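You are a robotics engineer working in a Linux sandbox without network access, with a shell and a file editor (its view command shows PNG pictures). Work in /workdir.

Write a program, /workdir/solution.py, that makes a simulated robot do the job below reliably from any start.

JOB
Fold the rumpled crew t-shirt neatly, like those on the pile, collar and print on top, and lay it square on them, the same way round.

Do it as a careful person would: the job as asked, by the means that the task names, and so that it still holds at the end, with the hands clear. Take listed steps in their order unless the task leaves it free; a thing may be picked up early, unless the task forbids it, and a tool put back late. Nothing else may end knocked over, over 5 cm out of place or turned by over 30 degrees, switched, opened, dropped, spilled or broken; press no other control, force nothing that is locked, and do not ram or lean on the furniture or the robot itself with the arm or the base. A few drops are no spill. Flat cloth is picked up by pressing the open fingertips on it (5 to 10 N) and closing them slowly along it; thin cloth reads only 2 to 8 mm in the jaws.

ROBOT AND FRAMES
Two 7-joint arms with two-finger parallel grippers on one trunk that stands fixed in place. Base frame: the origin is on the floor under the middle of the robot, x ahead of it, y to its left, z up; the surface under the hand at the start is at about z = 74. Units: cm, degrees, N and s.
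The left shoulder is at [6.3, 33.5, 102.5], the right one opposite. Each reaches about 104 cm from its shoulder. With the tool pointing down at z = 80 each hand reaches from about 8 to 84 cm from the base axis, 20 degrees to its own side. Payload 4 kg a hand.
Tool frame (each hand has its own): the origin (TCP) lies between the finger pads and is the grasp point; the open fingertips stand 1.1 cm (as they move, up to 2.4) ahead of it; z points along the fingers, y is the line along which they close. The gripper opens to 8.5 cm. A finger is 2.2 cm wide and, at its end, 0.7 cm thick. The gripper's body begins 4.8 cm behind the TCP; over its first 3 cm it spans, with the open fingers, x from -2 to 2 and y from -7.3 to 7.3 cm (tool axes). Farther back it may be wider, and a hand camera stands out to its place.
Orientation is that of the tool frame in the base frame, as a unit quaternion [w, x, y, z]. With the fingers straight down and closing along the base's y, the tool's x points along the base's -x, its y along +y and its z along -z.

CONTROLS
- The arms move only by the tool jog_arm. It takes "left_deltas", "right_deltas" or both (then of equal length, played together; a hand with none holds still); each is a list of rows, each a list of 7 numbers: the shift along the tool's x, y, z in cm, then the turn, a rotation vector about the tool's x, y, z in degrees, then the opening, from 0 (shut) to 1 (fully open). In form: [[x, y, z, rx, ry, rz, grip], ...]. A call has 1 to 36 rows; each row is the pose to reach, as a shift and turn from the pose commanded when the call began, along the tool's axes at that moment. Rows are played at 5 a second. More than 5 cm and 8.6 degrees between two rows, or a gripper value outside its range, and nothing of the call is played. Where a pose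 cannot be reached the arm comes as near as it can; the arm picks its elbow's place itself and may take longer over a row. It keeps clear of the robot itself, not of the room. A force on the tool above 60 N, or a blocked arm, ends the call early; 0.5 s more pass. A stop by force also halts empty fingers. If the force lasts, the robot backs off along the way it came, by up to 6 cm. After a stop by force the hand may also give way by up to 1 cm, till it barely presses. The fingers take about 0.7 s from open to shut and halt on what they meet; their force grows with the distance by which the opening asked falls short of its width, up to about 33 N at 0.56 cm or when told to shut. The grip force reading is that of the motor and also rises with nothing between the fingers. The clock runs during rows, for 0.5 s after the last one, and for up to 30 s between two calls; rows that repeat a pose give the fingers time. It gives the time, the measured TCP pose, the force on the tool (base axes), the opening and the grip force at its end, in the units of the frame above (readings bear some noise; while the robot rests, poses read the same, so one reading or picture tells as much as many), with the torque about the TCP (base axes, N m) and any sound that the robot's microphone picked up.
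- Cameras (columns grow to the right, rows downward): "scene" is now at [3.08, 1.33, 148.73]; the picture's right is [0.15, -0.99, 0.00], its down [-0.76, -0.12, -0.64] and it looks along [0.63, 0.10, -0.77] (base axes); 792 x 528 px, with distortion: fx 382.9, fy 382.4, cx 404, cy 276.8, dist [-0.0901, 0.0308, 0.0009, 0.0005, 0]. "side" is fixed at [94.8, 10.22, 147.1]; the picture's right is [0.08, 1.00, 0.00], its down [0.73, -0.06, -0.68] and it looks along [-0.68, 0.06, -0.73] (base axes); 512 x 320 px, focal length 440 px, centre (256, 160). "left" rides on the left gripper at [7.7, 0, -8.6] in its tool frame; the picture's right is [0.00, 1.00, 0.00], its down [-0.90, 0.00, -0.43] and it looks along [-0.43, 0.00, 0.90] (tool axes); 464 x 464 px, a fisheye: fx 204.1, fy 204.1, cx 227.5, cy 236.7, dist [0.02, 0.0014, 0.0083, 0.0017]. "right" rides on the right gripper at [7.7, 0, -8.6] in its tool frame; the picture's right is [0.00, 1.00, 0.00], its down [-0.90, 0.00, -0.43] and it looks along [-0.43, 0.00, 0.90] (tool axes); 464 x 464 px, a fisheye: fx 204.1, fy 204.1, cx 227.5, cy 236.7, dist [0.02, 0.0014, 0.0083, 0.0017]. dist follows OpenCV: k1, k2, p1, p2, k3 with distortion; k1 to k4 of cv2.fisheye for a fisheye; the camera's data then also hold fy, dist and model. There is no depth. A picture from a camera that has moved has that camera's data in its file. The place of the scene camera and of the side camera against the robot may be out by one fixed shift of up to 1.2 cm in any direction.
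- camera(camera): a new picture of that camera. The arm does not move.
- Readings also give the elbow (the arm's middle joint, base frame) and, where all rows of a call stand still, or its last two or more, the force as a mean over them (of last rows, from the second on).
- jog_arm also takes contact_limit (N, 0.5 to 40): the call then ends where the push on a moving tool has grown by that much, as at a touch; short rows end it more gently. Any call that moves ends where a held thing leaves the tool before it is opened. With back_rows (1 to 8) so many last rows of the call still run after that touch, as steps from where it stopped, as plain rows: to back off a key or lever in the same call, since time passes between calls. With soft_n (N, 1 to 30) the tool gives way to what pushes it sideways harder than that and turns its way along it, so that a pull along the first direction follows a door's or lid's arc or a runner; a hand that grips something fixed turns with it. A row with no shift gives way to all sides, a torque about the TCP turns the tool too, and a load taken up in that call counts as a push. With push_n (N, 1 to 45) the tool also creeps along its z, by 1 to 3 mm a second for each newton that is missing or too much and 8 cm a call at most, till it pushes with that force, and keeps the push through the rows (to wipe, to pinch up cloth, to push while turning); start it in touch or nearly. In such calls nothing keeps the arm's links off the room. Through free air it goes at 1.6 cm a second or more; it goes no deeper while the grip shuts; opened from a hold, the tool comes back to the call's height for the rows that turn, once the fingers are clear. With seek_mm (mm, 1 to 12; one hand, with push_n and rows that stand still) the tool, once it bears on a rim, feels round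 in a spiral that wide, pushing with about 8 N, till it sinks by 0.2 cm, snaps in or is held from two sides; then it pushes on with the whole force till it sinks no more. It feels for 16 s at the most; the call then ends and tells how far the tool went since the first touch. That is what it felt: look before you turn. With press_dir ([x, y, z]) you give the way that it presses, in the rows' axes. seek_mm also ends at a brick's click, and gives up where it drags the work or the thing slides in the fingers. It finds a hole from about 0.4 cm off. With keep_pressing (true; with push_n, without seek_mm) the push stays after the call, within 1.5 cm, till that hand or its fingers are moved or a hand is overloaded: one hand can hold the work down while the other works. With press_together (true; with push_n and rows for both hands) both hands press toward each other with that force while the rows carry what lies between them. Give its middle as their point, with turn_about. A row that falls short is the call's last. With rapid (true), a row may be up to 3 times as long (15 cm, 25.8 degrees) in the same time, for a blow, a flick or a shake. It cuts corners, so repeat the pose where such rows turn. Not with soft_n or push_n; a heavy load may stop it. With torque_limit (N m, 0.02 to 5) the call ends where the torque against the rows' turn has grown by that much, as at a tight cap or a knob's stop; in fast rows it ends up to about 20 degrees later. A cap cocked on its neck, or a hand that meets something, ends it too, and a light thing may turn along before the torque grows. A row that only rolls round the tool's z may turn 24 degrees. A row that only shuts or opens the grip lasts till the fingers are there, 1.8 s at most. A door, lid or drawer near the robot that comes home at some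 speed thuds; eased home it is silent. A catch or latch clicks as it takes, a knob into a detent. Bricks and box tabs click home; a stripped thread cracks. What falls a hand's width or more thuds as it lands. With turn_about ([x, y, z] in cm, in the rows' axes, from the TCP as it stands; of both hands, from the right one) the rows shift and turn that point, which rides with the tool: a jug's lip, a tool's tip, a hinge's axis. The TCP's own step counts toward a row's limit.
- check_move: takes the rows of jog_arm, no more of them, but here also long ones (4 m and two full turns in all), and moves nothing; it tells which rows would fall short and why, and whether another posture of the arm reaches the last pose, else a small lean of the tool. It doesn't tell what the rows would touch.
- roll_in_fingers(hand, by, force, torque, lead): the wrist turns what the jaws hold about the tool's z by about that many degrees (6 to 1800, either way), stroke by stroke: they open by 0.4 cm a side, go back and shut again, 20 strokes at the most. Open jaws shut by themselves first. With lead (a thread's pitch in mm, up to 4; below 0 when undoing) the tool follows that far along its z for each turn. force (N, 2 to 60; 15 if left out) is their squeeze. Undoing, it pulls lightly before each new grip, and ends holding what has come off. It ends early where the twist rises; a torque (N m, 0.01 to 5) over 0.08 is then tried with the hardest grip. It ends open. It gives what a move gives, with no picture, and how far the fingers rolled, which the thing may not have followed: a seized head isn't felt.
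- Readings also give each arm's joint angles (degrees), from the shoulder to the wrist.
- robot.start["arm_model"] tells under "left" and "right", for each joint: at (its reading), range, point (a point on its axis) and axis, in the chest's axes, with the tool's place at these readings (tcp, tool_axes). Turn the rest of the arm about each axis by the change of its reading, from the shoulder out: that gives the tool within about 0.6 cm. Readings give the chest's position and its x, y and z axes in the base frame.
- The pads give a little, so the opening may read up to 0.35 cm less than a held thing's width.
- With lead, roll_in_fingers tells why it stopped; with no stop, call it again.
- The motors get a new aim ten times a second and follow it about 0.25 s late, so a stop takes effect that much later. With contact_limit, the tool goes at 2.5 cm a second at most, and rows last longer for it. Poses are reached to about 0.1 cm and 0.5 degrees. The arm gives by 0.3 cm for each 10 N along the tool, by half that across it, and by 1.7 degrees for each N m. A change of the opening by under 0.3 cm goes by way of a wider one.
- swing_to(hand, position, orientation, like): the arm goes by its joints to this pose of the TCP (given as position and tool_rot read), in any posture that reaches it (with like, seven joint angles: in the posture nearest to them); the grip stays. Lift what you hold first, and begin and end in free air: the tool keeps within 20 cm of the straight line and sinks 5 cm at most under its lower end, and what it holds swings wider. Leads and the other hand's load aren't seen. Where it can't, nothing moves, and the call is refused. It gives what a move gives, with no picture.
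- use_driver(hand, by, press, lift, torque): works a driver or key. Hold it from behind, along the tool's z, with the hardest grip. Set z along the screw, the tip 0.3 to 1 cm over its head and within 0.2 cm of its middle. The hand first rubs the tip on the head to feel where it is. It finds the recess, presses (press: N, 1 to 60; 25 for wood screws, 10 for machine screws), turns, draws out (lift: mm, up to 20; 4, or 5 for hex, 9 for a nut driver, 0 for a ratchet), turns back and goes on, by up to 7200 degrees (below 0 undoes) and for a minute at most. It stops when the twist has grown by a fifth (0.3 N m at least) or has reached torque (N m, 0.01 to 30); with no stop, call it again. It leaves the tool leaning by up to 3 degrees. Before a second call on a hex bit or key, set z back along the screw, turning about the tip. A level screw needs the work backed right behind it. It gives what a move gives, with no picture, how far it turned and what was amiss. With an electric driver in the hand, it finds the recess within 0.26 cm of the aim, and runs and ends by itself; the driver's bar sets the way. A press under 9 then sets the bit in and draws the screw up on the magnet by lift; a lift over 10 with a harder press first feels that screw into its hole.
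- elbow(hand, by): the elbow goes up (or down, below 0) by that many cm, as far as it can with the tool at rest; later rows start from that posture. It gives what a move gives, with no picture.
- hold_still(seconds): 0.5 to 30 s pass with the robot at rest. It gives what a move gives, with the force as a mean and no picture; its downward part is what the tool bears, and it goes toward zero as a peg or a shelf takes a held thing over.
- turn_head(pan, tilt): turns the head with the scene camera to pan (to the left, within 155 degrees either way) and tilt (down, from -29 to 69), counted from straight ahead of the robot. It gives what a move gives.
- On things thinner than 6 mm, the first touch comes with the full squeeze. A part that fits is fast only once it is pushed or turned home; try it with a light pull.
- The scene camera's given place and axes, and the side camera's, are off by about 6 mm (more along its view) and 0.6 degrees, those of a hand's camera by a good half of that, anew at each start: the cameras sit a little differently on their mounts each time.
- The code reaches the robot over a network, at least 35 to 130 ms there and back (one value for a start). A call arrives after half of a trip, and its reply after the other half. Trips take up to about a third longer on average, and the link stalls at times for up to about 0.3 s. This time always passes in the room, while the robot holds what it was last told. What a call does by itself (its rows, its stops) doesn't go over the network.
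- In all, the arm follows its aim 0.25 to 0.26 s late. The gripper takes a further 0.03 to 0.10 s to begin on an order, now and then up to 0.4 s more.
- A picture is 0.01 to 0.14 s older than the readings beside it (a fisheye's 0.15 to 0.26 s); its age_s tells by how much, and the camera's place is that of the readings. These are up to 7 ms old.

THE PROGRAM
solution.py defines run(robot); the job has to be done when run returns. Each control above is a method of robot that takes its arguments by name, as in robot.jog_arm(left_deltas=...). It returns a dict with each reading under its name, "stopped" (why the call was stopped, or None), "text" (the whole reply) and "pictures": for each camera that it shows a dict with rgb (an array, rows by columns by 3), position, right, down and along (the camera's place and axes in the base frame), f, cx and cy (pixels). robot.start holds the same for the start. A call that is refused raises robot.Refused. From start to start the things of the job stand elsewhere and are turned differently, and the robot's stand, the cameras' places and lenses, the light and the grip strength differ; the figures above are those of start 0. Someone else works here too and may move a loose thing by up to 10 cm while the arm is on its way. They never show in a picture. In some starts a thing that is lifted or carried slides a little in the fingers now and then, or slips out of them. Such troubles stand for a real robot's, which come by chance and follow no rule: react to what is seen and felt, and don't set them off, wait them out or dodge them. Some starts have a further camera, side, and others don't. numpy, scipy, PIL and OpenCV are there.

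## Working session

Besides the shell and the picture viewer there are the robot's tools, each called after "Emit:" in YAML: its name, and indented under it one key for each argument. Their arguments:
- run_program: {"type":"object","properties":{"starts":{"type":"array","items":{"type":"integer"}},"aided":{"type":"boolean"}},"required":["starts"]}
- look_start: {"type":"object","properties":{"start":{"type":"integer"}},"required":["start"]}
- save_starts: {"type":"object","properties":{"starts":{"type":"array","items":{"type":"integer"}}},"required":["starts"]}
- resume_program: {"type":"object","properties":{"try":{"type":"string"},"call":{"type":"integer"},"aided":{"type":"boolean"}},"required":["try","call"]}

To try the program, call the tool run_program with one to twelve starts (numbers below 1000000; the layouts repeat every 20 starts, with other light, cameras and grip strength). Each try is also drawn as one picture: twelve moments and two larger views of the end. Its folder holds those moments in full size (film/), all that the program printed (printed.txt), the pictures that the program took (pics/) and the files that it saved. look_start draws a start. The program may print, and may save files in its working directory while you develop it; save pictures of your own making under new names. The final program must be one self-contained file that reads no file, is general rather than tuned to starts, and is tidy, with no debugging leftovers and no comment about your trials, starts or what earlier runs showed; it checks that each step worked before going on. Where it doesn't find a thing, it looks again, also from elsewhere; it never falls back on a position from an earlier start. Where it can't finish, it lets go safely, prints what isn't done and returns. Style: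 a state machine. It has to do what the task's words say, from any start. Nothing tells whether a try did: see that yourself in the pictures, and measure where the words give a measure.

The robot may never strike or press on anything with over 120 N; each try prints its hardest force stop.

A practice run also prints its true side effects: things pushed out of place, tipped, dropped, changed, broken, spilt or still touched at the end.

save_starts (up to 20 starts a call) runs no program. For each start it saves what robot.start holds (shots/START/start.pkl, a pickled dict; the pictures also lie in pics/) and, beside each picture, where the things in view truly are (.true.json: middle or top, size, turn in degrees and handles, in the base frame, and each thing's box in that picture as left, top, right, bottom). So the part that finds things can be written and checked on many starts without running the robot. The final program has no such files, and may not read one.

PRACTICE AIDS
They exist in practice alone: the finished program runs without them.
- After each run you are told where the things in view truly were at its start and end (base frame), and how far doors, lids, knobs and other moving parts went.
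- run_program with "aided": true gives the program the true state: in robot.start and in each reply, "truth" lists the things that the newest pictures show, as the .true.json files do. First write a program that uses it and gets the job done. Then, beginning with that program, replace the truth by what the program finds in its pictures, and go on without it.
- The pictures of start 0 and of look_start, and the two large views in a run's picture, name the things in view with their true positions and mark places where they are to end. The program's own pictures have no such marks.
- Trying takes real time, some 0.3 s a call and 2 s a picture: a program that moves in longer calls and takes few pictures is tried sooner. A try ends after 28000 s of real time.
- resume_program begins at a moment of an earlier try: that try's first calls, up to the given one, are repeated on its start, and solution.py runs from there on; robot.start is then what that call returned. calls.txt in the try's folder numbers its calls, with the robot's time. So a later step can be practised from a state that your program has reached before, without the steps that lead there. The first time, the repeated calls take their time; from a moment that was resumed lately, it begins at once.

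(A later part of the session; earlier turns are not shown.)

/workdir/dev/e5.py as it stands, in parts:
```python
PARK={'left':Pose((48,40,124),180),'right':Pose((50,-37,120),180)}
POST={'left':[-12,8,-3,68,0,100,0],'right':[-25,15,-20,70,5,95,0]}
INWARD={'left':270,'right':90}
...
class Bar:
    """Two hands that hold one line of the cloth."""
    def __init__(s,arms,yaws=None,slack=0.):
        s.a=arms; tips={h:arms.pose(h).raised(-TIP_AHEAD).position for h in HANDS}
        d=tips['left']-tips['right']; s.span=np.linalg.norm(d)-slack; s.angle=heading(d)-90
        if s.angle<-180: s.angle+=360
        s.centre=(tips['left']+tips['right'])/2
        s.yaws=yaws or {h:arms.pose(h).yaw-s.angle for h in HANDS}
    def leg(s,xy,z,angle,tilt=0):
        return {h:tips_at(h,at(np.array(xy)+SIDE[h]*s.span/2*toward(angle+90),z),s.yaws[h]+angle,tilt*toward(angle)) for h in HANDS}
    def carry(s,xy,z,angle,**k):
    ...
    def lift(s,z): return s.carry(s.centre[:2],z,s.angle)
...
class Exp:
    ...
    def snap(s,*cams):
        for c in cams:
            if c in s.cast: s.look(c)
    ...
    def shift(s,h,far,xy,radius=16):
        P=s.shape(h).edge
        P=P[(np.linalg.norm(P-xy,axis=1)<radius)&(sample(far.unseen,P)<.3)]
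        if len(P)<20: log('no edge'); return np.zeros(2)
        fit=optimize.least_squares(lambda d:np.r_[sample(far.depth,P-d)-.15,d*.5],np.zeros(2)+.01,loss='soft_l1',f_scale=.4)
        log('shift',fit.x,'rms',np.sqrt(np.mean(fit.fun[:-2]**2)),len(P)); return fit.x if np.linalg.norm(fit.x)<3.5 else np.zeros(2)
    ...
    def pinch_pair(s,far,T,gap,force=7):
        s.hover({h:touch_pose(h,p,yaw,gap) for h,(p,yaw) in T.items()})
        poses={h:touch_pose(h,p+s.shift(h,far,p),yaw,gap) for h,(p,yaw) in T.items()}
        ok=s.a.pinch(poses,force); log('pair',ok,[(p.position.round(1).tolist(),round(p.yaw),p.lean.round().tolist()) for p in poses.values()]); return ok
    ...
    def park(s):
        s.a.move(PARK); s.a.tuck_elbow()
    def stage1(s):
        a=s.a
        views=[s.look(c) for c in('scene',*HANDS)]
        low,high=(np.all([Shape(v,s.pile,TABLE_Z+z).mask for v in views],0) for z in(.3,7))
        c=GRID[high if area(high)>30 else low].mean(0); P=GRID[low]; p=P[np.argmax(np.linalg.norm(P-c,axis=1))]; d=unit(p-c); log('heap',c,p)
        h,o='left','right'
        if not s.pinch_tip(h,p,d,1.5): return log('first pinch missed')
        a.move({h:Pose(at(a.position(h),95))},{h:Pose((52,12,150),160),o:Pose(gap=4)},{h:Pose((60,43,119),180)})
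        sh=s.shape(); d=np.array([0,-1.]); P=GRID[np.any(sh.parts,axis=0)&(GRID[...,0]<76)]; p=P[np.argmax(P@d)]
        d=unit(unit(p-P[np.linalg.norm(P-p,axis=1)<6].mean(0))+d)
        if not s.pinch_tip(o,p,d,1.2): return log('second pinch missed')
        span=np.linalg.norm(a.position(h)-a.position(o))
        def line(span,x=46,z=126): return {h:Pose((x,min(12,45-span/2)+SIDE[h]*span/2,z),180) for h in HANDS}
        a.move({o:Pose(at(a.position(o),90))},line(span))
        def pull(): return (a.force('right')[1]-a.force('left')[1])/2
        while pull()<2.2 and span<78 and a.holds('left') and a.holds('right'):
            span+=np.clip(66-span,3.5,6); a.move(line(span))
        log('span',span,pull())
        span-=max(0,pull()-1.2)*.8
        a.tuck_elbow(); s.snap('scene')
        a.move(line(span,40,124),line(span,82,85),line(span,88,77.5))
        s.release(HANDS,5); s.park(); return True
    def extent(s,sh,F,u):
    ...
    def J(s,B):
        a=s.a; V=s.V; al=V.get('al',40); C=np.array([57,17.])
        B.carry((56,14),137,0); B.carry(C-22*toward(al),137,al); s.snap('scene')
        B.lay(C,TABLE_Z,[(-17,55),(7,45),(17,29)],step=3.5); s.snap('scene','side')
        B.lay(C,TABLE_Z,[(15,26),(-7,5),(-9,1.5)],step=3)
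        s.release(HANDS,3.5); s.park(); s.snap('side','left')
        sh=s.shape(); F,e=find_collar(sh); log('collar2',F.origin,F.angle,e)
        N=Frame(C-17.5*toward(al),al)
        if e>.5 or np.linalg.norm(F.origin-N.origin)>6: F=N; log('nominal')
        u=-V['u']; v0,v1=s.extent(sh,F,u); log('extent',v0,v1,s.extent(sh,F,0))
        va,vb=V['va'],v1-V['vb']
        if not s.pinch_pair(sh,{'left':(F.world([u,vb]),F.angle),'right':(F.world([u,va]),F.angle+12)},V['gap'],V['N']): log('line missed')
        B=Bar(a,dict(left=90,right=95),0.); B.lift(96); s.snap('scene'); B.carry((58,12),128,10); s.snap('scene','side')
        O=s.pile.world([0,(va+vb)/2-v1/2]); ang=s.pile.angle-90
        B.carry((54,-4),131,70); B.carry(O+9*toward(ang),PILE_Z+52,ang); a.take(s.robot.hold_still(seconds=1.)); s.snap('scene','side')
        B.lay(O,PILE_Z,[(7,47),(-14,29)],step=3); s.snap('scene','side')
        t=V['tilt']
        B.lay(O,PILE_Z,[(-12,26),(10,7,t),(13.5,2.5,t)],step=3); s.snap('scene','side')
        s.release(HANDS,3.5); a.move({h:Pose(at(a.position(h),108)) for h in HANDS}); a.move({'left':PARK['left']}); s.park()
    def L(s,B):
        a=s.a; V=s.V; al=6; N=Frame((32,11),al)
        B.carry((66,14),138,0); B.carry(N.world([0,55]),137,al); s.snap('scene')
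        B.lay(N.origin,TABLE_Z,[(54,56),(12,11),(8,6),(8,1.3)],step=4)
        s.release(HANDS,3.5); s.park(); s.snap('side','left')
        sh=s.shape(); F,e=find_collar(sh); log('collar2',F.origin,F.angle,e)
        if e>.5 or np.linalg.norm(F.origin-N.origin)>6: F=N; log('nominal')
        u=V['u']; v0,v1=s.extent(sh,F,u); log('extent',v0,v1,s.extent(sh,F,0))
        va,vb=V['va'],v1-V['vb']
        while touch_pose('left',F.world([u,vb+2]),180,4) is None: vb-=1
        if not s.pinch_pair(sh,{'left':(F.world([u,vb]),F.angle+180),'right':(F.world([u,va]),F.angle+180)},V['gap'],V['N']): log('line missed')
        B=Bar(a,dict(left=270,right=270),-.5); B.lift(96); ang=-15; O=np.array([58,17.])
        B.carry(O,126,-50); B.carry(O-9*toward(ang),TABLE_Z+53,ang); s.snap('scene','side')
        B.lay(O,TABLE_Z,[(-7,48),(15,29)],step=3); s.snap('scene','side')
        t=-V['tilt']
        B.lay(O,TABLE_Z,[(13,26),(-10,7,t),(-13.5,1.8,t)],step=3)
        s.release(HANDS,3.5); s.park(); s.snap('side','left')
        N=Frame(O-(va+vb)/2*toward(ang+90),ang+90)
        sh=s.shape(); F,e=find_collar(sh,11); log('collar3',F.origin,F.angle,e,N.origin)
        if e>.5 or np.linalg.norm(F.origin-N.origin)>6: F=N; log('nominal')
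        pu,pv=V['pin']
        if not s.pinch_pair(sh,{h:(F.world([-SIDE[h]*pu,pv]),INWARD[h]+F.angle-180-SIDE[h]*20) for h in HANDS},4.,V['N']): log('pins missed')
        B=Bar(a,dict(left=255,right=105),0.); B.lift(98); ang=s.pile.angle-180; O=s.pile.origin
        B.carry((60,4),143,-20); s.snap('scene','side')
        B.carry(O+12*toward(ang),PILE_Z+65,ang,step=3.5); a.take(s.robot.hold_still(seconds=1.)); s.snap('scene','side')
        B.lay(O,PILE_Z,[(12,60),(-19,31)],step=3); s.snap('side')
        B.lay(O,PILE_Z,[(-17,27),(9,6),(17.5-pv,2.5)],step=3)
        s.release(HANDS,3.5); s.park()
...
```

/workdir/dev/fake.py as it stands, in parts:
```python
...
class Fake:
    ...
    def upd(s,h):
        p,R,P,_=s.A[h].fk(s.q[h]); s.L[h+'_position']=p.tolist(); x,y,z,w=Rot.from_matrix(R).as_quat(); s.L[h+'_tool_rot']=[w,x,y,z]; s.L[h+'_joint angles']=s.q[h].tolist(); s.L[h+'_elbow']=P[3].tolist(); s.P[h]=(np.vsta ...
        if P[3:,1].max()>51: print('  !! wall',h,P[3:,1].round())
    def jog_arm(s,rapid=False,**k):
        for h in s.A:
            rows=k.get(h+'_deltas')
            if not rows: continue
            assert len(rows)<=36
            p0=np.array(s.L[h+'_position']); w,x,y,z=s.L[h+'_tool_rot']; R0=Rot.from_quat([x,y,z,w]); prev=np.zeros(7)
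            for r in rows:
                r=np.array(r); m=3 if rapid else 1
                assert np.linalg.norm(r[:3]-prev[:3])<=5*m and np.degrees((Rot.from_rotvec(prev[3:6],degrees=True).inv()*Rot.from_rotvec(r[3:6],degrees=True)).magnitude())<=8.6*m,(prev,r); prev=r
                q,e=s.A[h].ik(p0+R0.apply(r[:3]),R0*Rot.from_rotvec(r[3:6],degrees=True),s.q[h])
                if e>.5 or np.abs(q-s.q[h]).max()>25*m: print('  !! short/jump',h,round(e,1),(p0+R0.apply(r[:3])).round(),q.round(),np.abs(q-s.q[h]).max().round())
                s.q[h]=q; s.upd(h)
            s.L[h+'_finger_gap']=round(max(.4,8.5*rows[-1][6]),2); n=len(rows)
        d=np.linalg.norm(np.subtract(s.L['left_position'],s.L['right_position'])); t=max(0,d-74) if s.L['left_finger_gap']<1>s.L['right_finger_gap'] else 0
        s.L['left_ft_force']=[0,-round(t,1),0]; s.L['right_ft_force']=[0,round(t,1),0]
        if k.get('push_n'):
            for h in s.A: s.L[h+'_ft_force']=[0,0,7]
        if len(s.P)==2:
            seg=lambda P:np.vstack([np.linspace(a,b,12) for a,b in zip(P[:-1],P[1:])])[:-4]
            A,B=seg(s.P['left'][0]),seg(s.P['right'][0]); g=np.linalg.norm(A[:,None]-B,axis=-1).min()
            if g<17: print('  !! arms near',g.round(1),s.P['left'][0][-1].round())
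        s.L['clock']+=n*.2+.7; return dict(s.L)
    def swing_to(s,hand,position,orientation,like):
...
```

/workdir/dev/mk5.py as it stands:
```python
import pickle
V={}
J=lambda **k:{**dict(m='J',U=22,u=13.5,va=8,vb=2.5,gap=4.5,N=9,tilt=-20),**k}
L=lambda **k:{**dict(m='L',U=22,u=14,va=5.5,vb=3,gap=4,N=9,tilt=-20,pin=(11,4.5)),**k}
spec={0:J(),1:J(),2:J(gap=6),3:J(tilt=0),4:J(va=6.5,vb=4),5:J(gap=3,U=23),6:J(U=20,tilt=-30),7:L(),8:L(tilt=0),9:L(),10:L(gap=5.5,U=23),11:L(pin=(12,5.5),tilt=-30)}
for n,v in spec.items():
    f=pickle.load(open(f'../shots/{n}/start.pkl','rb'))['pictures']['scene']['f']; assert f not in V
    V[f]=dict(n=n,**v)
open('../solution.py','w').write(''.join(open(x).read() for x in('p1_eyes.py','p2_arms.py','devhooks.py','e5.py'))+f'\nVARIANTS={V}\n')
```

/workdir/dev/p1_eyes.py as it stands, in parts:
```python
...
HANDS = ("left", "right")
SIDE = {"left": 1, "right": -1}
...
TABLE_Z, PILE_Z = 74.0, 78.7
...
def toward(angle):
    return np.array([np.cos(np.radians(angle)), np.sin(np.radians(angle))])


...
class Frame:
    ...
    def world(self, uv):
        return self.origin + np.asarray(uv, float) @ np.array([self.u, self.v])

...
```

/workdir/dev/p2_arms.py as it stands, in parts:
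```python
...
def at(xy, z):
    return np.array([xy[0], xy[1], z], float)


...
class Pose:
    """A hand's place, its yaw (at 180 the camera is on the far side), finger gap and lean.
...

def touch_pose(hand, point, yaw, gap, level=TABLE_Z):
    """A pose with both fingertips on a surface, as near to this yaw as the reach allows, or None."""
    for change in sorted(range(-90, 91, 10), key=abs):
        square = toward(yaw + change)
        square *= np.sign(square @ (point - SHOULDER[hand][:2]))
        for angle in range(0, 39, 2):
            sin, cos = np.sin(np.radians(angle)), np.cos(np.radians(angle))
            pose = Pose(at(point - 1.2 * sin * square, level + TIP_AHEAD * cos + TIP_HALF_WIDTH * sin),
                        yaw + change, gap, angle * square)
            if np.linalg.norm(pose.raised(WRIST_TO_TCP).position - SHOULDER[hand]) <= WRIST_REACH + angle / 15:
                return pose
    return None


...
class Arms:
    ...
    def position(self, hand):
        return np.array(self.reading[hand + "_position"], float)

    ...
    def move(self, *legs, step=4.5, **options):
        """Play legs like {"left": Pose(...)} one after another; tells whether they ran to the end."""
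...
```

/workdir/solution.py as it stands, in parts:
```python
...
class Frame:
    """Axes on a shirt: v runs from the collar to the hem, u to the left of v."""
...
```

```bash
cd /workdir/dev; cat > dry5.py <<'E'
import sys,numpy as np
from fake import *
n=int(sys.argv[1]); pile=[float(x) for x in sys.argv[2:5]]
G={}; exec(open('/workdir/solution.py').read(),G); E=G['Exp']; Frame=G['Frame']
class Sh:
    def __init__(s,c,*a):
        g=G['GRID']; s.mask=np.linalg.norm(g-c,axis=-1)<9; s.parts=[s.mask]; s.print=s.mask
    def tip_near(s,p,d,r): return p
G['Shape']=lambda *a:Sh(np.array([57,10]))
E.look=lambda s,c='scene':None
def fp(s): s.pile=Frame(pile[:2],180+pile[2])
E.find_pile=fp; E.shift=lambda *a:np.zeros(2)
q=[(Frame((62,30),-43),.2)]+[(Frame((0,0),0),1)]*5
G['find_collar']=lambda *a:q.pop(0)
E.extent=lambda s,*a:(3,35 if s.V['m']=='J' else 65)
G['run'](Fake(n,lambda c,s:None))
E
for a in "0 54 -33 0" "0 51 -39 -11" "0 56.5 -39 11" "7 54 -39 -11"; do echo "== $a"; python3 dry5.py $a | awk 'NR%2==1' | head -20; done; python3 dry5.py 0 54 -33 0 >/dev/null; cut -c1-220 log.txt | sed 's/F\[[^]]*\]//g; s/real=[0-9]*//' | tail -42
```

```text
== 0 54 -33 0
  !! arms near 12.2 [74. 14. 91.]
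  !! arms near 15.2 [77. 16. 78.]
  !! arms near 16.9 [ 38. -23. 132.]
  !! arms near 14.6 [ 39. -19.  83.]
  !! arms near 9.3 [ 39. -15. 108.]
== 0 51 -39 -11
  !! arms near 12.2 [74. 14. 91.]
  !! arms near 15.2 [77. 16. 78.]
  !! arms near 10.7 [ 33. -48. 109.]
  !! arms near 13.5 [ 40. -18.  95.]
== 0 56.5 -39 11
  !! arms near 12.2 [74. 14. 91.]
  !! arms near 15.2 [77. 16. 78.]
  !! arms near 14.2 [ 39. -31. 132.]
  !! arms near 15.7 [ 39. -28.  83.]
  !! arms near 9.4 [ 38. -23. 108.]
== 7 54 -39 -11
  !! arms near 5.5 [84. 31. 90.]
  !! arms near 6.6 [91. 31. 77.]
  !! arms near 8.7 [91. 31. 98.]
  !! wall left [48. 50. 51. 50.]
  !! wall left [46. 49. 51. 50.]
  !! wall left [42. 48. 52. 51.]
  !! arms near 12.3 [ 61. -14.  78.]
  !! arms near 12.3 [ 61. -14.  78.]
#13 jog_a t=40.5  stage1 | l [46.0, 41.1, 126.0]  gap 0.4 q[-15, 1, -3, 68, 0, 91, 11] | r [46.0, -17.1, 126.0]  gap 0.4 q[-1, 6, -27, 64, 3, 91, -24] ey=34  
#14 jog_a t=41.4  stage1 | l [46.0, 44.1, 126.0]  gap 0.4 q[-17, 2, -1, 67, 0, 91, 15] | r [46.0, -20.1, 126.0]  gap 0.4 q[-4, 4, -25, 65, 2, 91, -19] ey=34  
#15 jog_a t=42.3  stage1 | l [46.0, 45.0, 126.0]  gap 0.4 q[-18, 3, -1, 66, 0, 91, 16] | r [46.0, -22.8, 126.0]  gap 0.4 q[-7, 3, -23, 67, 1, 91, -15] ey=34  
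#16 jog_a t=43.2  stage1 | l [46.0, 45.0, 126.0]  gap 0.4 q[-18, 3, -1, 66, 0, 91, 16] | r [46.0, -26.3, 126.0]  gap 0.4 q[-10, 2, -21, 68, 0, 91, -10] ey=34  
#17 jog_a t=44.1  stage1 | l [46.0, 45.0, 126.0]  gap 0.4 q[-18, 3, -1, 66, 0, 91, 16] | r [46.0, -29.8, 126.0]  gap 0.4 q[-13, 1, -18, 68, 0, 91, -4] ey=34  
#18 jog_a t=45.0  stage1 | l [46.0, 45.0, 126.0]  gap 0.4 q[-18, 3, -1, 66, 0, 91, 16] | r [46.0, -33.3, 126.0]  gap 0.4 q[-16, 1, -16, 69, 0, 91, 0] ey=34  
span 78.3 4.3
#19 jog_a t=49.3  stage1 | l [88.0, 45.0, 77.5]  gap 0.4 q[-8, 69, 0, 42, 1, 39, 8] | r [88.0, -30.8, 77.5]  gap 0.4 q[-2, 70, -14, 42, 17, 42, -9] ey=40  
#20 jog_a t=51.0  release<stage1 | l [82.5, 44.2, 88.1]  gap 5.0 q[-9, 53, -1, 58, 1, 40, 7] | r [82.7, -31.0, 88.3]  gap 5.0 q[-4, 54, -14, 57, 17, 43, -11] ey=39  
#21 jog_a t=54.1  park<stage1 | l [48.0, 40.0, 124.0]  gap 5.0 q[-11, 5, -2, 67, 0, 91, 9] | r [50.0, -37.0, 120.0]  gap 5.0 q[-20, 11, -20, 67, 4, 91, 1] ey=34  
collar [62.0, 30.0] -43.0 0.2 orange 253.06 area 253.06
#22 jog_a t=57.8  hover<pinch_pair | l [78.5, 38.5, 91.0]  gap 3.5 q[-1, 53, 2, 48, 2, 62, -19] | r [53.4, 8.6, 91.4]  gap 3.5 q[39, 50, -3, 52, 2, 77, -149] ey=34  
#23 jog_a t=59.3  pinch<pinch_pair | l [82.1, 39.8, 77.6]  gap 3.5 q[-2, 67, 3, 43, 2, 53, -19] | r [53.4, 8.6, 77.4]  gap 3.5 q[39, 58, -3, 61, 3, 59, -150] ey=35  
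#24 jog_a t=60.6  press<pinch<pinch_pair | l [82.1, 39.8, 77.6]  gap 3.5 q[-2, 67, 3, 43, 2, 53, -19] | r [53.4, 8.6, 77.4]  gap 3.5 q[39, 58, -3, 61, 3, 59, -150] ey=35  
#25 jog_a t=61.7  press<pinch<pinch_pair | l [82.1, 39.8, 77.6]  gap 0.4 q[-2, 67, 3, 43, 2, 53, -19] | r [53.4, 8.6, 77.4]  gap 0.4 q[39, 58, -3, 61, 3, 59, -150] ey=35  
pair True [([82.4, 39.9, 76.6], 201, [15.0, 6.0]), ([53.4, 8.6, 76.4], 73, [0.0, 0.0])]
#26 jog_a t=63.6  carry<lift | l [81.6, 39.8, 100.2]  gap 0.4 q[-4, 49, 2, 43, -2, 63, -30] | r [53.6, 8.8, 100.4]  gap 0.4 q[41, 48, 0, 39, 0, 91, -164] ey=36  
#27 jog_a t=66.7  carry<J | l [54.7, 35.2, 139.0]  gap 0.4 q[3, 10, 9, 38, -3, 97, -75] | r [54.6, -8.0, 138.8]  gap 0.4 q[22, 13, -7, 39, 2, 86, -108] ey=33  
#28 jog_a t=69.2  carry<J | l [25.4, 19.9, 139.0]  gap 0.4 q[9, -21, -4, 64, -13, 104, -141] | r [52.5, -13.9, 138.9]  gap 0.4 q[15, 11, -10, 38, 3, 94, -63] ey=36  
#29 jog_a t=73.3  lay<J | l [56.4, 44.2, 105.4]  gap 0.4 q[-7, 28, 9, 66, -4, 84, -103] | r [82.1, 10.7, 104.5]  gap 0.4 q[27, 51, -7, 48, 9, 29, -75] ey=36  
#30 jog_a t=77.0  lay<J | l [36.4, 27.5, 77.9]  gap 0.4 q[13, 30, 3, 131, -6, 17, -123] | r [63.8, -5.1, 77.9]  gap 0.4 q[22, 60, -8, 57, 8, 62, -70] ey=29  
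#31 jog_a t=78.7  release<J | l [36.4, 27.5, 89.9]  gap 3.5 q[16, 12, 7, 123, -2, 43, -127] | r [63.8, -5.1, 89.9]  gap 3.5 q[22, 53, -8, 49, 7, 77, -69] ey=31  
#32 jog_a t=82.8  park<J | l [48.0, 40.0, 124.0]  gap 3.5 q[-5, 5, 4, 67, 0, 91, 10] | r [50.0, -37.0, 120.0]  gap 3.5 q[-18, 11, -17, 67, 3, 91, 2] ey=34  
collar2 [0.0, 0.0] 0.0 1
nominal
extent 3 35 (3, 35)
#33 jog_a t=87.5  hover<pinch_pair<J | l [74.2, 13.8, 91.1]  gap 4.5 q[16, 59, -16, 38, 27, 78, 111] | r [58.4, 0.6, 91.4]  gap 4.5 q[34, 48, 4, 55, -3, 75, -158] ey=24  
#34 jog_a t=89.0  pinch<pinch_pair<J | l [76.8, 16.0, 77.6]  gap 4.5 q[13, 69, -15, 41, 29, 65, 110] | r [58.4, 0.6, 77.4]  gap 4.5 q[34, 57, 3, 64, -3, 58, -158] ey=24  
#35 jog_a t=90.3  press<pinch<pinch_pair<J | l [76.8, 16.0, 77.6]  gap 4.5 q[13, 69, -15, 41, 29, 65, 110] | r [58.4, 0.6, 77.4]  gap 4.5 q[34, 57, 3, 64, -3, 58, -158] ey=24  
#36 jog_a t=91.4  press<pinch<pinch_pair<J | l [76.8, 16.0, 77.6]  gap 0.4 q[13, 69, -15, 41, 29, 65, 110] | r [58.4, 0.6, 77.4]  gap 0.4 q[34, 57, 3, 64, -3, 58, -158] ey=24  
pair True [([76.9, 16.1, 76.6], 40, [11.0, 9.0]), ([58.4, 0.6, 76.4], 52, [0.0, 0.0])]
#37 jog_a t=93.1  carry<lift<J | l [76.5, 16.5, 98.3]  gap 0.4 q[5, 52, -24, 41, 21, 72, 118] | r [58.4, 0.5, 98.4]  gap 0.4 q[34, 46, 6, 46, -4, 86, -165] ey=30  
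#38 jog_a t=96.0  carry<J | l [55.0, 24.2, 130.2]  gap 0.4 q[0, 16, -18, 43, 7, 99, 66] | r [59.0, -0.8, 130.0]  gap 0.4 q[28, 22, -4, 40, 2, 81, -107] ey=34  
#39 jog_a t=99.1  carry<J | l [41.7, 0.9, 133.2]  gap 0.4 q[28, 12, -21, 44, 7, 98, -25] | r [64.1, -8.8, 132.8]  gap 0.4 q[16, 21, -12, 41, 7, 77, -40] ey=29  
#40 jog_a t=101.0  carry<J | l [38.2, -22.6, 132.5]  gap 0.4 q[50, 22, -20, 41, 12, 75, -65] | r [62.3, -24.2, 132.7]  gap 0.4 q[2, 19, -13, 38, 6, 89, -6] ey=21  
#41 hold_ t=102.0  J | l [38.2, -22.6, 132.5]  gap 0.4 q[50, 22, -20, 41, 12, 75, -65] | r [62.3, -24.2, 132.7]  gap 0.4 q[2, 19, -13, 38, 6, 89, -6] ey=21  
#42 jog_a t=105.1  lay<J | l [38.3, -45.3, 109.3]  gap 0.4 q[61, 46, -16, 47, 19, 38, -76] | r [63.4, -47.0, 110.1]  gap 0.4 q[-17, 41, -10, 36, 6, 100, 15] ey=6  
#43 jog_a t=108.6  lay<J | l [39.0, -18.7, 83.5]  gap 0.4 q[36, 46, -25, 86, 11, 33, -60] | r [63.5, -18.7, 83.5]  gap 0.4 q[22, 55, -2, 61, 21, 73, -26] ey=16  
#44 jog_a t=110.3  release<J | l [39.0, -14.6, 94.7]  gap 3.5 q[29, 34, -30, 85, 7, 46, -57] | r [63.5, -14.6, 94.7]  gap 3.5 q[25, 52, -3, 45, 20, 91, -23] ey=22  
#45 jog_a t=111.8  J | l [39.0, -14.6, 108.0]  gap 3.5 q[46, 41, -23, 43, 15, 97, -62] | r [63.5, -14.6, 108.0]  gap 3.5 q[13, 40, -11, 43, 7, 92, -16] ey=13  
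#46 jog_a t=115.1  J | l [48.0, 40.0, 124.0]  gap 3.5 q[-18, 5, -9, 67, 1, 91, 8] | r [63.5, -14.6, 108.0]  gap 3.5 q[13, 40, -11, 43, 7, 92, -16] ey=35  
#47 jog_a t=117.2  park<J | l [48.0, 40.0, 124.0]  gap 3.5 q[-18, 5, -9, 67, 1, 91, 8] | r [50.0, -37.0, 120.0]  gap 3.5 q[-12, 10, -9, 67, 2, 91, 3] ey=35  
```

```bash
cd /workdir/dev; python3 - <<'E'
s=open('fake.py').read()
s=s.replace("""        if len(s.P)==2:
            seg=lambda P:np.vstack([np.linspace(a,b,12) for a,b in zip(P[:-1],P[1:])])[:-4]
            A,B=seg(s.P['left'][0]),seg(s.P['right'][0]); g=np.linalg.norm(A[:,None]-B,axis=-1).min()
            if g<17: print('  !! arms near',g.round(1),s.P['left'][0][-1].round())
""","""        if len(trace)==2 or trace and len(s.P)==2:
            seg=lambda P:np.vstack([np.linspace(a,b,12) for a,b in zip(P[:-1],P[1:])])[:-3]
            best=(99,)
            for i in range(n):
                Pl,Pr=[trace[h][i] if h in trace else s.P[h][0] for h in s.A]
                A,B=seg(Pl),seg(Pr); D=np.linalg.norm(A[:,None]-B,axis=-1); a,b=np.unravel_index(D.argmin(),D.shape)
                if D.min()<best[0]: best=(D.min().round(1),'L',round(a/12,1),A[a].round().tolist(),'R',round(b/12,1),B[b].round().tolist(),'tcp',Pl[-1].round().tolist(),'relbow',Pr[1].round().tolist())
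            if best[0]<18: print('  !! arms near',*best)
""").replace("""        for h in s.A:
            rows=k.get""","""        trace={}
        for h in s.A:
            rows=k.get""").replace("s.q[h]=q; s.upd(h)\n","s.q[h]=q; s.upd(h); trace.setdefault(h,[]).append(s.P[h][0])\n")
open('fake.py','w').write(s)
s=open('p2_arms.py').read()
s=s.replace("def touch_pose(hand, point, yaw, gap, level=TABLE_Z):","def touch_pose(hand, point, yaw, gap, least_lean=0, level=TABLE_Z):").replace("range(0, 39, 2)","range(least_lean, 39, 2)")
open('p2_arms.py','w').write(s)
s=open('e5.py').read()
s=s.replace("'right':[-25,15,-20,70,5,95,0]","'right':[-50,22,-45,70,15,95,-10]")
s=s.replace("touch_pose(h,p,yaw,gap) for h,(p,yaw) in T.items()","touch_pose(h,p,yaw,gap,*m) for h,(p,yaw,*m) in T.items()").replace("touch_pose(h,p+s.shift(h,far,p),yaw,gap) for h,(p,yaw) in T.items()","touch_pose(h,p+s.shift(h,far,p),yaw,gap,*m) for h,(p,yaw,*m) in T.items()")
s=s.replace("(F.world([u,va]),F.angle+12)}","(F.world([u,va]),F.angle+12,20)}")
s=s.replace("s.yaws[h]+angle,tilt*toward(angle)) for h in HANDS}","s.yaws[h]+angle,tilt*toward(angle)+s.extra[h]) for h in HANDS}").replace("        s.a=arms; tips=","        s.extra={h:np.zeros(2) for h in HANDS}\n        s.a=arms; tips=")
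s=s.replace("B=Bar(a,dict(left=90,right=95),0.); B.lift(96); s.snap('scene'); B.carry","B=Bar(a,dict(left=90,right=95),0.); B.extra['right']=15*toward(50); B.lift(96); s.snap('scene'); B.extra=dict(left=np.array([0,-12.]),right=np.array([0,8.])); B.carry")
s=s.replace("a.move({h:Pose(at(a.position(h),108)) for h in HANDS}); a.move({'left':PARK['left']}); s.park()","s.park()")
s=s.replace("al=6; N=Frame((32,11),al)","al=22; N=Frame((35,6),al)").replace("'right':(F.world([u,va]),F.angle+180)}","'right':(F.world([u,va]),F.angle+205,20)}")
s=s.replace("B=Bar(a,dict(left=270,right=270),-.5); B.lift(96)","B=Bar(a,dict(left=270,right=275),-.5); B.extra['right']=15*toward(60); B.lift(96); B.extra['right']=np.zeros(2)")
s=s.replace("INWARD[h]+F.angle-180-SIDE[h]*20) for","INWARD[h]+F.angle-180-SIDE[h]*20,20 if h=='right' else 0) for")
open('e5.py','w').write(s)
E
python3 mk5.py; for a in "0 54 -33 0" "0 51 -39 -11" "0 56.5 -39 11" "0 51 -29 11" "7 54 -39 -11"; do echo "== $a"; python3 dry5.py $a | uniq | head -20; done
```

```text
== 0 54 -33 0
  !! arms near 15.5 L 2.5 [35.0, -33.0, 116.0] R 0.6 [23.0, -42.0, 121.0] tcp [38.0, -45.0, 109.0] relbow [33.0, -47.0, 132.0]
  !! arms near 16.2 L 2.5 [35.0, -33.0, 115.0] R 0.6 [23.0, -42.0, 121.0] tcp [38.0, -44.0, 108.0] relbow [33.0, -47.0, 132.0]
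== 0 51 -39 -11
  !! arms near 14.1 L 2.6 [31.0, -36.0, 116.0] R 0.6 [20.0, -43.0, 123.0] tcp [33.0, -46.0, 111.0] relbow [29.0, -49.0, 134.0]
  !! arms near 15.2 L 2.5 [30.0, -35.0, 115.0] R 0.5 [18.0, -42.0, 120.0] tcp [33.0, -47.0, 107.0] relbow [28.0, -50.0, 134.0]
== 0 56.5 -39 11
== 0 51 -29 11
  !! arms near 15.4 L 2.5 [35.0, -32.0, 117.0] R 0.6 [23.0, -41.0, 122.0] tcp [38.0, -44.0, 109.0] relbow [33.0, -45.0, 133.0]
  !! arms near 16.0 L 2.5 [35.0, -32.0, 116.0] R 0.6 [23.0, -41.0, 122.0] tcp [38.0, -43.0, 108.0] relbow [32.0, -45.0, 133.0]
== 7 54 -39 -11
  !! wall left [45. 49. 51. 50.]
  !! wall left [43. 48. 52. 50.]
  !! wall left [41. 48. 52. 51.]
  !! wall left [39. 47. 51. 50.]
  !! short/jump right 0.8 [ 38. -16.  98.] [   9.    5.  -26.  118.   13.   46. -173.] 24.0
  !! short/jump right 3.4 [ 38. -15.  97.] [  64.    4.   29.  121.    9.   42. -173.] 55.0
  !! short/jump right 0.0 [ 37. -14.  96.] [ 106.   11.   76.  124.   -5.   39. -173.] 47.0
  !! short/jump right 0.0 [39. -8. 81.] [  83.   39.   55.  127.  -60.   25. -160.] 28.0
  !! arms near 10.6 L 1.7 [48.0, -2.0, 130.0] R 1.9 [40.0, -8.0, 131.0] tcp [61.0, -14.0, 100.0] relbow [9.0, -5.0, 134.0]
  !! short/jump right 0.7 [ 40.  -8. 101.] [  79.   66.  120.   94.  -61.  115. -173.] 10.0
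  !! short/jump right 4.7 [ 40.  -8. 101.] [  78.   68.  123.   94.  -62.  115. -173.] 3.0
  !! short/jump right 8.8 [ 40.  -8. 101.] [  77.   70.  125.   93.  -63.  115. -173.] 2.0
  !! short/jump right 13.0 [ 40.  -8. 102.] [  75.   71.  127.   91.  -64.  115. -173.] 2.0
  !! short/jump right 17.3 [ 40.  -8. 102.] [  74.   72.  129.   89.  -64.  115. -173.] 2.0
  !! short/jump right 21.9 [ 40.  -8. 102.] [  72.   73.  131.   87.  -65.  115. -173.] 3.0
  !! short/jump right 26.7 [ 40.  -8. 102.] [  70.   74.  132.   83.  -65.  115. -173.] 3.0
  !! short/jump right 31.8 [ 40.  -8. 102.] [  68.   74.  133.   79.  -65.  115. -173.] 4.0
  !! short/jump right 37.3 [ 40.  -8. 103.] [  66.   74.  134.   74.  -65.  115. -173.] 5.0
  !! short/jump right 43.4 [ 40.  -8. 103.] [  64.   74.  134.   68.  -66.  115. -173.] 6.0
  !! short/jump right 49.9 [ 40.  -8. 103.] [  62.   73.  133.   60.  -66.  115. -173.] 8.0
```

```bash
cd /workdir/dev; python3 - <<'E'
s=open('e5.py').read()
s=s.replace("INWARD[h]+F.angle-180-SIDE[h]*20,20 if h=='right' else 0)","90+F.angle-SIDE[h]*20,0)")
s=s.replace("B=Bar(a,dict(left=255,right=105),0.); B.lift(98)","B=Bar(a,dict(left=255,right=285),0.); B.extra['right']=15*toward(40); B.lift(98); B.extra['right']=np.zeros(2)")
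s=s.replace("ang=-15; O=np.array([58,17.])","ang=-22; O=np.array([60,16.])")
open('e5.py','w').write(s)
E
python3 mk5.py; for a in  "7 54 -39 -11" "7 56 -29 11"; do echo "== $a"; python3 dry5.py $a | uniq | head -20; done; cut -c1-220 log.txt | sed 's/F\[[^]]*\]//g; s/real=[0-9]*//' | tail -38
```

```text
== 7 54 -39 -11
  !! wall left [44. 49. 51. 49.]
  !! wall left [46. 50. 52. 50.]
  !! wall left [44. 49. 52. 50.]
  !! wall left [43. 49. 53. 51.]
  !! wall left [42. 49. 53. 51.]
  !! wall left [40. 48. 52. 50.]
  !! arms near 9.2 L 1.5 [46.0, -1.0, 123.0] R 1.9 [39.0, -7.0, 122.0] tcp [58.0, -14.0, 91.0] relbow [28.0, -32.0, 138.0]
  !! arms near 9.6 L 1.5 [47.0, -2.0, 121.0] R 1.9 [39.0, -7.0, 119.0] tcp [58.0, -14.0, 88.0] relbow [30.0, -31.0, 137.0]
  !! arms near 10.9 L 1.5 [48.0, -3.0, 113.0] R 1.9 [39.0, -7.0, 108.0] tcp [59.0, -15.0, 77.0] relbow [35.0, -27.0, 133.0]
  !! arms near 11.7 L 1.5 [47.0, -2.0, 116.0] R 1.9 [38.0, -8.0, 112.0] tcp [59.0, -15.0, 81.0] relbow [32.0, -29.0, 135.0]
  !! arms near 12.6 L 1.8 [49.0, 2.0, 138.0] R 2.1 [40.0, -7.0, 138.0] tcp [62.0, -8.0, 109.0] relbow [24.0, -34.0, 141.0]
== 7 56 -29 11
  !! wall left [44. 49. 51. 49.]
  !! wall left [46. 50. 52. 50.]
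  !! wall left [44. 49. 52. 50.]
  !! wall left [43. 49. 53. 51.]
  !! wall left [42. 49. 53. 51.]
  !! wall left [40. 48. 52. 50.]
  !! arms near 9.2 L 1.5 [46.0, -1.0, 123.0] R 1.9 [39.0, -7.0, 122.0] tcp [58.0, -14.0, 91.0] relbow [28.0, -32.0, 138.0]
  !! arms near 9.6 L 1.5 [47.0, -2.0, 121.0] R 1.9 [39.0, -7.0, 119.0] tcp [58.0, -14.0, 88.0] relbow [30.0, -31.0, 137.0]
  !! arms near 10.9 L 1.5 [48.0, -3.0, 113.0] R 1.9 [39.0, -7.0, 108.0] tcp [59.0, -15.0, 77.0] relbow [35.0, -27.0, 133.0]
  !! arms near 11.7 L 1.5 [47.0, -2.0, 116.0] R 1.9 [38.0, -8.0, 112.0] tcp [59.0, -15.0, 81.0] relbow [32.0, -29.0, 135.0]
  !! arms near 12.6 L 1.8 [49.0, 2.0, 138.0] R 2.1 [40.0, -7.0, 138.0] tcp [62.0, -8.0, 109.0] relbow [24.0, -34.0, 141.0]
#25 jog_a t=61.7  press<pinch<pinch_pair | l [82.1, 39.8, 77.6]  gap 0.4 q[-2, 67, 3, 43, 2, 53, -19] | r [53.4, 8.6, 77.4]  gap 0.4 q[32, 60, -20, 61, 20, 61, -160] ey=35  
pair True [([82.4, 39.9, 76.6], 201, [15.0, 6.0]), ([53.4, 8.6, 76.4], 73, [0.0, 0.0])]
#26 jog_a t=63.6  carry<lift | l [81.6, 39.8, 100.2]  gap 0.4 q[-4, 49, 2, 43, -2, 63, -30] | r [53.6, 8.8, 100.4]  gap 0.4 q[35, 49, -19, 38, 14, 92, -170] ey=36  
#27 jog_a t=66.7  carry<L | l [64.3, 35.2, 139.7]  gap 0.4 q[3, 14, 10, 41, -5, 79, -75] | r [64.3, -8.0, 139.5]  gap 0.4 q[7, 18, -30, 41, 17, 70, -110] ey=33  
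#28 jog_a t=69.2  carry<L | l [76.0, 46.0, 138.2]  gap 0.4 q[-3, 21, 14, 45, -10, 54, -86] | r [91.8, 5.9, 136.9]  gap 0.4 q[20, 51, -16, 28, 40, 8, -109] ey=35  
#29 jog_a t=74.5  lay<L | l [34.5, 28.7, 77.7]  gap 0.4 q[12, 29, 4, 135, -9, 14, -100] | r [50.4, -10.7, 77.7]  gap 0.4 q[7, 49, -31, 94, 33, 45, -111] ey=29  
#30 jog_a t=76.2  release<L | l [34.5, 28.7, 89.7]  gap 3.5 q[18, 10, 11, 127, -3, 42, -106] | r [50.4, -10.7, 89.7]  gap 3.5 q[4, 39, -37, 88, 26, 61, -106] ey=31  
#31 jog_a t=79.9  park<L | l [48.0, 40.0, 124.0]  gap 3.5 q[0, 5, 11, 67, -1, 91, 10] | r [50.0, -37.0, 120.0]  gap 3.5 q[-46, 19, -63, 66, 20, 94, -11] ey=34  
collar2 [0.0, 0.0] 0.0 1
nominal
extent 3 65 (3, 65)
#32 jog_a t=83.6  hover<pinch_pair<L | l [81.1, 39.7, 90.3]  gap 4.0 q[4, 52, 16, 55, -7, 50, -15] | r [31.1, 17.0, 90.7]  gap 4.0 q[37, 39, -47, 96, 53, 47, -61] ey=31  
#33 jog_a t=85.1  pinch<pinch_pair<L | l [86.4, 41.9, 77.6]  gap 4.0 q[1, 69, 15, 41, -9, 46, -15] | r [34.3, 20.5, 77.6]  gap 4.0 q[43, 53, -36, 93, 66, 36, -70] ey=33  
#34 jog_a t=86.4  press<pinch<pinch_pair<L | l [86.4, 41.9, 77.6]  gap 4.0 q[1, 69, 15, 41, -9, 46, -15] | r [34.3, 20.5, 77.6]  gap 4.0 q[43, 53, -36, 93, 66, 36, -70] ey=33  
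#35 jog_a t=87.5  press<pinch<pinch_pair<L | l [86.4, 41.9, 77.6]  gap 0.4 q[1, 69, 15, 41, -9, 46, -15] | r [34.3, 20.5, 77.6]  gap 0.4 q[43, 53, -36, 93, 66, 36, -70] ey=33  
pair True [([86.8, 42.0, 76.6], 202, [22.0, 9.0]), ([34.6, 20.7, 76.6], 227, [14.0, 15.0])]
#36 jog_a t=89.2  carry<lift<L | l [86.3, 42.2, 98.0]  gap 0.4 q[-2, 52, 11, 45, -11, 50, -9] | r [34.4, 20.5, 98.3]  gap 0.4 q[36, 41, -50, 74, 39, 65, -61] ey=35  
#37 jog_a t=91.7  carry<L | l [80.0, 34.3, 127.6]  gap 0.4 q[5, 29, 16, 44, -12, 58, -33] | r [37.6, -2.9, 128.3]  gap 0.4 q[-1, 15, -70, 56, 22, 98, -13] ey=31  
#38 jog_a t=93.6  carry<L | l [61.3, 45.6, 129.2]  gap 0.4 q[-2, 22, 23, 39, -12, 94, -49] | r [40.3, -7.6, 129.3]  gap 0.4 q[-14, 16, -79, 56, 24, 99, 20] ey=34  
#39 jog_a t=96.7  lay<L | l [83.4, 36.8, 105.1]  gap 0.4 q[4, 46, 20, 44, -18, 60, -57] | r [63.2, -16.1, 105.4]  gap 0.4 q[0, 51, -61, 41, 44, 102, 37] ey=31  
#40 jog_a t=100.6  lay<L | l [57.4, 47.8, 78.1]  gap 0.4 q[-25, 42, -1, 104, -35, 23, -11] | r [36.0, -5.1, 78.1]  gap 0.4 q[27, 47, -44, 118, 74, 53, -50] ey=46  
#41 jog_a t=102.3  release<L | l [53.6, 49.3, 89.3]  gap 3.5 q[-24, 27, 5, 104, -29, 38, -17] | r [32.2, -3.5, 89.3]  gap 3.5 q[24, 34, -55, 113, 55, 63, -37] ey=42  
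#42 jog_a t=105.2  park<L | l [48.0, 40.0, 124.0]  gap 3.5 q[-10, 5, -1, 67, 0, 91, 9] | r [50.0, -37.0, 120.0]  gap 3.5 q[-43, 17, -57, 66, 17, 93, -8] ey=34  
collar3 [0.0, 0.0] 0.0 1 [47.36, -15.29]
nominal
#43 jog_a t=108.9  hover<pinch_pair<L | l [58.0, -14.1, 91.4]  gap 4.0 q[37, 58, -15, 36, 13, 79, -5] | r [38.8, -7.0, 91.4]  gap 4.0 q[5, 32, -49, 102, 28, 58, -67] ey=11  
#44 jog_a t=110.4  pinch<pinch_pair<L | l [59.1, -15.1, 77.5]  gap 4.0 q[37, 68, -14, 42, 14, 65, -6] | r [38.8, -7.0, 77.4]  gap 4.0 q[13, 44, -36, 110, 42, 38, -78] ey=10  
#45 jog_a t=111.7  press<pinch<pinch_pair<L | l [59.1, -15.1, 77.5]  gap 4.0 q[37, 68, -14, 42, 14, 65, -6] | r [38.8, -7.0, 77.4]  gap 4.0 q[13, 44, -36, 110, 42, 38, -78] ey=10  
#46 jog_a t=112.8  press<pinch<pinch_pair<L | l [59.1, -15.1, 77.5]  gap 0.4 q[37, 68, -14, 42, 14, 65, -6] | r [38.8, -7.0, 77.4]  gap 0.4 q[13, 44, -36, 110, 42, 38, -78] ey=10  
pair True [([59.1, -15.2, 76.5], 138, [4.0, -4.0]), ([38.8, -7.0, 76.4], 178, [0.0, -0.0])]
#47 jog_a t=114.7  carry<lift<L | l [58.8, -14.8, 100.3]  gap 0.4 q[37, 49, -15, 41, 12, 74, -10] | r [38.4, -7.4, 100.3]  gap 0.4 q[-11, 14, -59, 108, 18, 50, -62] ey=14  
#48 jog_a t=119.0  carry<L | l [61.9, 15.0, 144.4]  gap 0.4 q[16, 11, -1, 42, 0, 72, -72] | r [54.6, -7.2, 144.5]  gap 0.4 q[-9, 19, -80, 39, 44, 85, 40] ey=31  
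#49 jog_a t=121.7  carry<L | l [63.9, -14.4, 144.3]  gap 0.4 q[38, 21, -1, 47, 0, 35, -125] | r [67.8, -37.4, 144.9]  gap 0.4 q[-37, 26, -84, 41, 56, 75, 99] ey=24  
#50 hold_ t=122.7  L | l [63.9, -14.4, 144.3]  gap 0.4 q[38, 21, -1, 47, 0, 35, -125] | r [67.8, -37.4, 144.9]  gap 0.4 q[-37, 26, -84, 41, 56, 75, 99] ey=24  
#51 jog_a t=126.6  lay<L | l [35.1, -21.5, 112.1]  gap 0.4 q[61, 38, -2, 39, 1, 93, -148] | r [39.4, -43.4, 112.1]  gap 0.4 q[-75, 31, -97, 85, 31, 97, 97] ey=11  
#52 jog_a t=130.5  lay<L | l [66.1, -15.2, 83.5]  gap 0.4 q[38, 62, -1, 45, 1, 53, -125] | r [70.9, -37.3, 83.6]  gap 0.4 q[-22, 69, -62, 51, 56, 83, 94] ey=11  
#53 jog_a t=132.2  release<L | l [63.1, -12.8, 94.8]  gap 3.5 q[37, 50, -2, 49, 1, 61, -125] | r [70.8, -37.3, 95.6]  gap 3.5 q[-18, 62, -63, 38, 53, 96, 100] ey=14  
#54 jog_a t=136.1  park<L | l [48.0, 40.0, 124.0]  gap 3.5 q[-20, 5, -12, 67, 1, 91, 8] | r [50.0, -37.0, 120.0]  gap 3.5 q[-44, 17, -59, 66, 18, 93, -9] ey=35  
```

```bash
cd /workdir/dev; python3 - <<'E'
s=open('mk5.py').read()
s=s.replace("7:L(),8:L(tilt=0),9:L(),10:L(gap=5.5,U=23),11:L(pin=(12,5.5),tilt=-30)","7:J(gap=6,va=7,vb=3.5,tilt=-10),8:J(gap=3,tilt=0,N=7),9:J(U=23,slack=0),10:J(U=21,va=9.5,vb=5),11:J(u=12.5,tilt=-30)")
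open('mk5.py','w').write(s)
E
python3 mk5.py; for a in  "11 54 -39 -11" "8 56 -29 11"; do echo "== $a"; python3 dry5.py $a | uniq | head; tail -1 log.txt | cut -c1-100; done
```

```text
== 11 54 -39 -11
  !! arms near 14.3 L 2.6 [33.0, -38.0, 114.0] R 0.6 [22.0, -44.0, 121.0] tcp [36.0, -48.0, 109.0] relbow [32.0, -50.0, 131.0]
  !! arms near 15.4 L 2.5 [33.0, -35.0, 114.0] R 0.6 [22.0, -44.0, 121.0] tcp [36.0, -47.0, 107.0] relbow [31.0, -50.0, 132.0]
#45 jog_a t=114.2 real=2 park<J | l [48.0, 40.0, 124.0] F[0, 0, 0] gap 3.5 q[-63, 17, -80, 65, 23, 9
== 8 56 -29 11
#45 jog_a t=114.2 real=1 park<J | l [48.0, 40.0, 124.0] F[0, 0, 0] gap 3.5 q[-27, 6, -21, 66, 3, 91,
```

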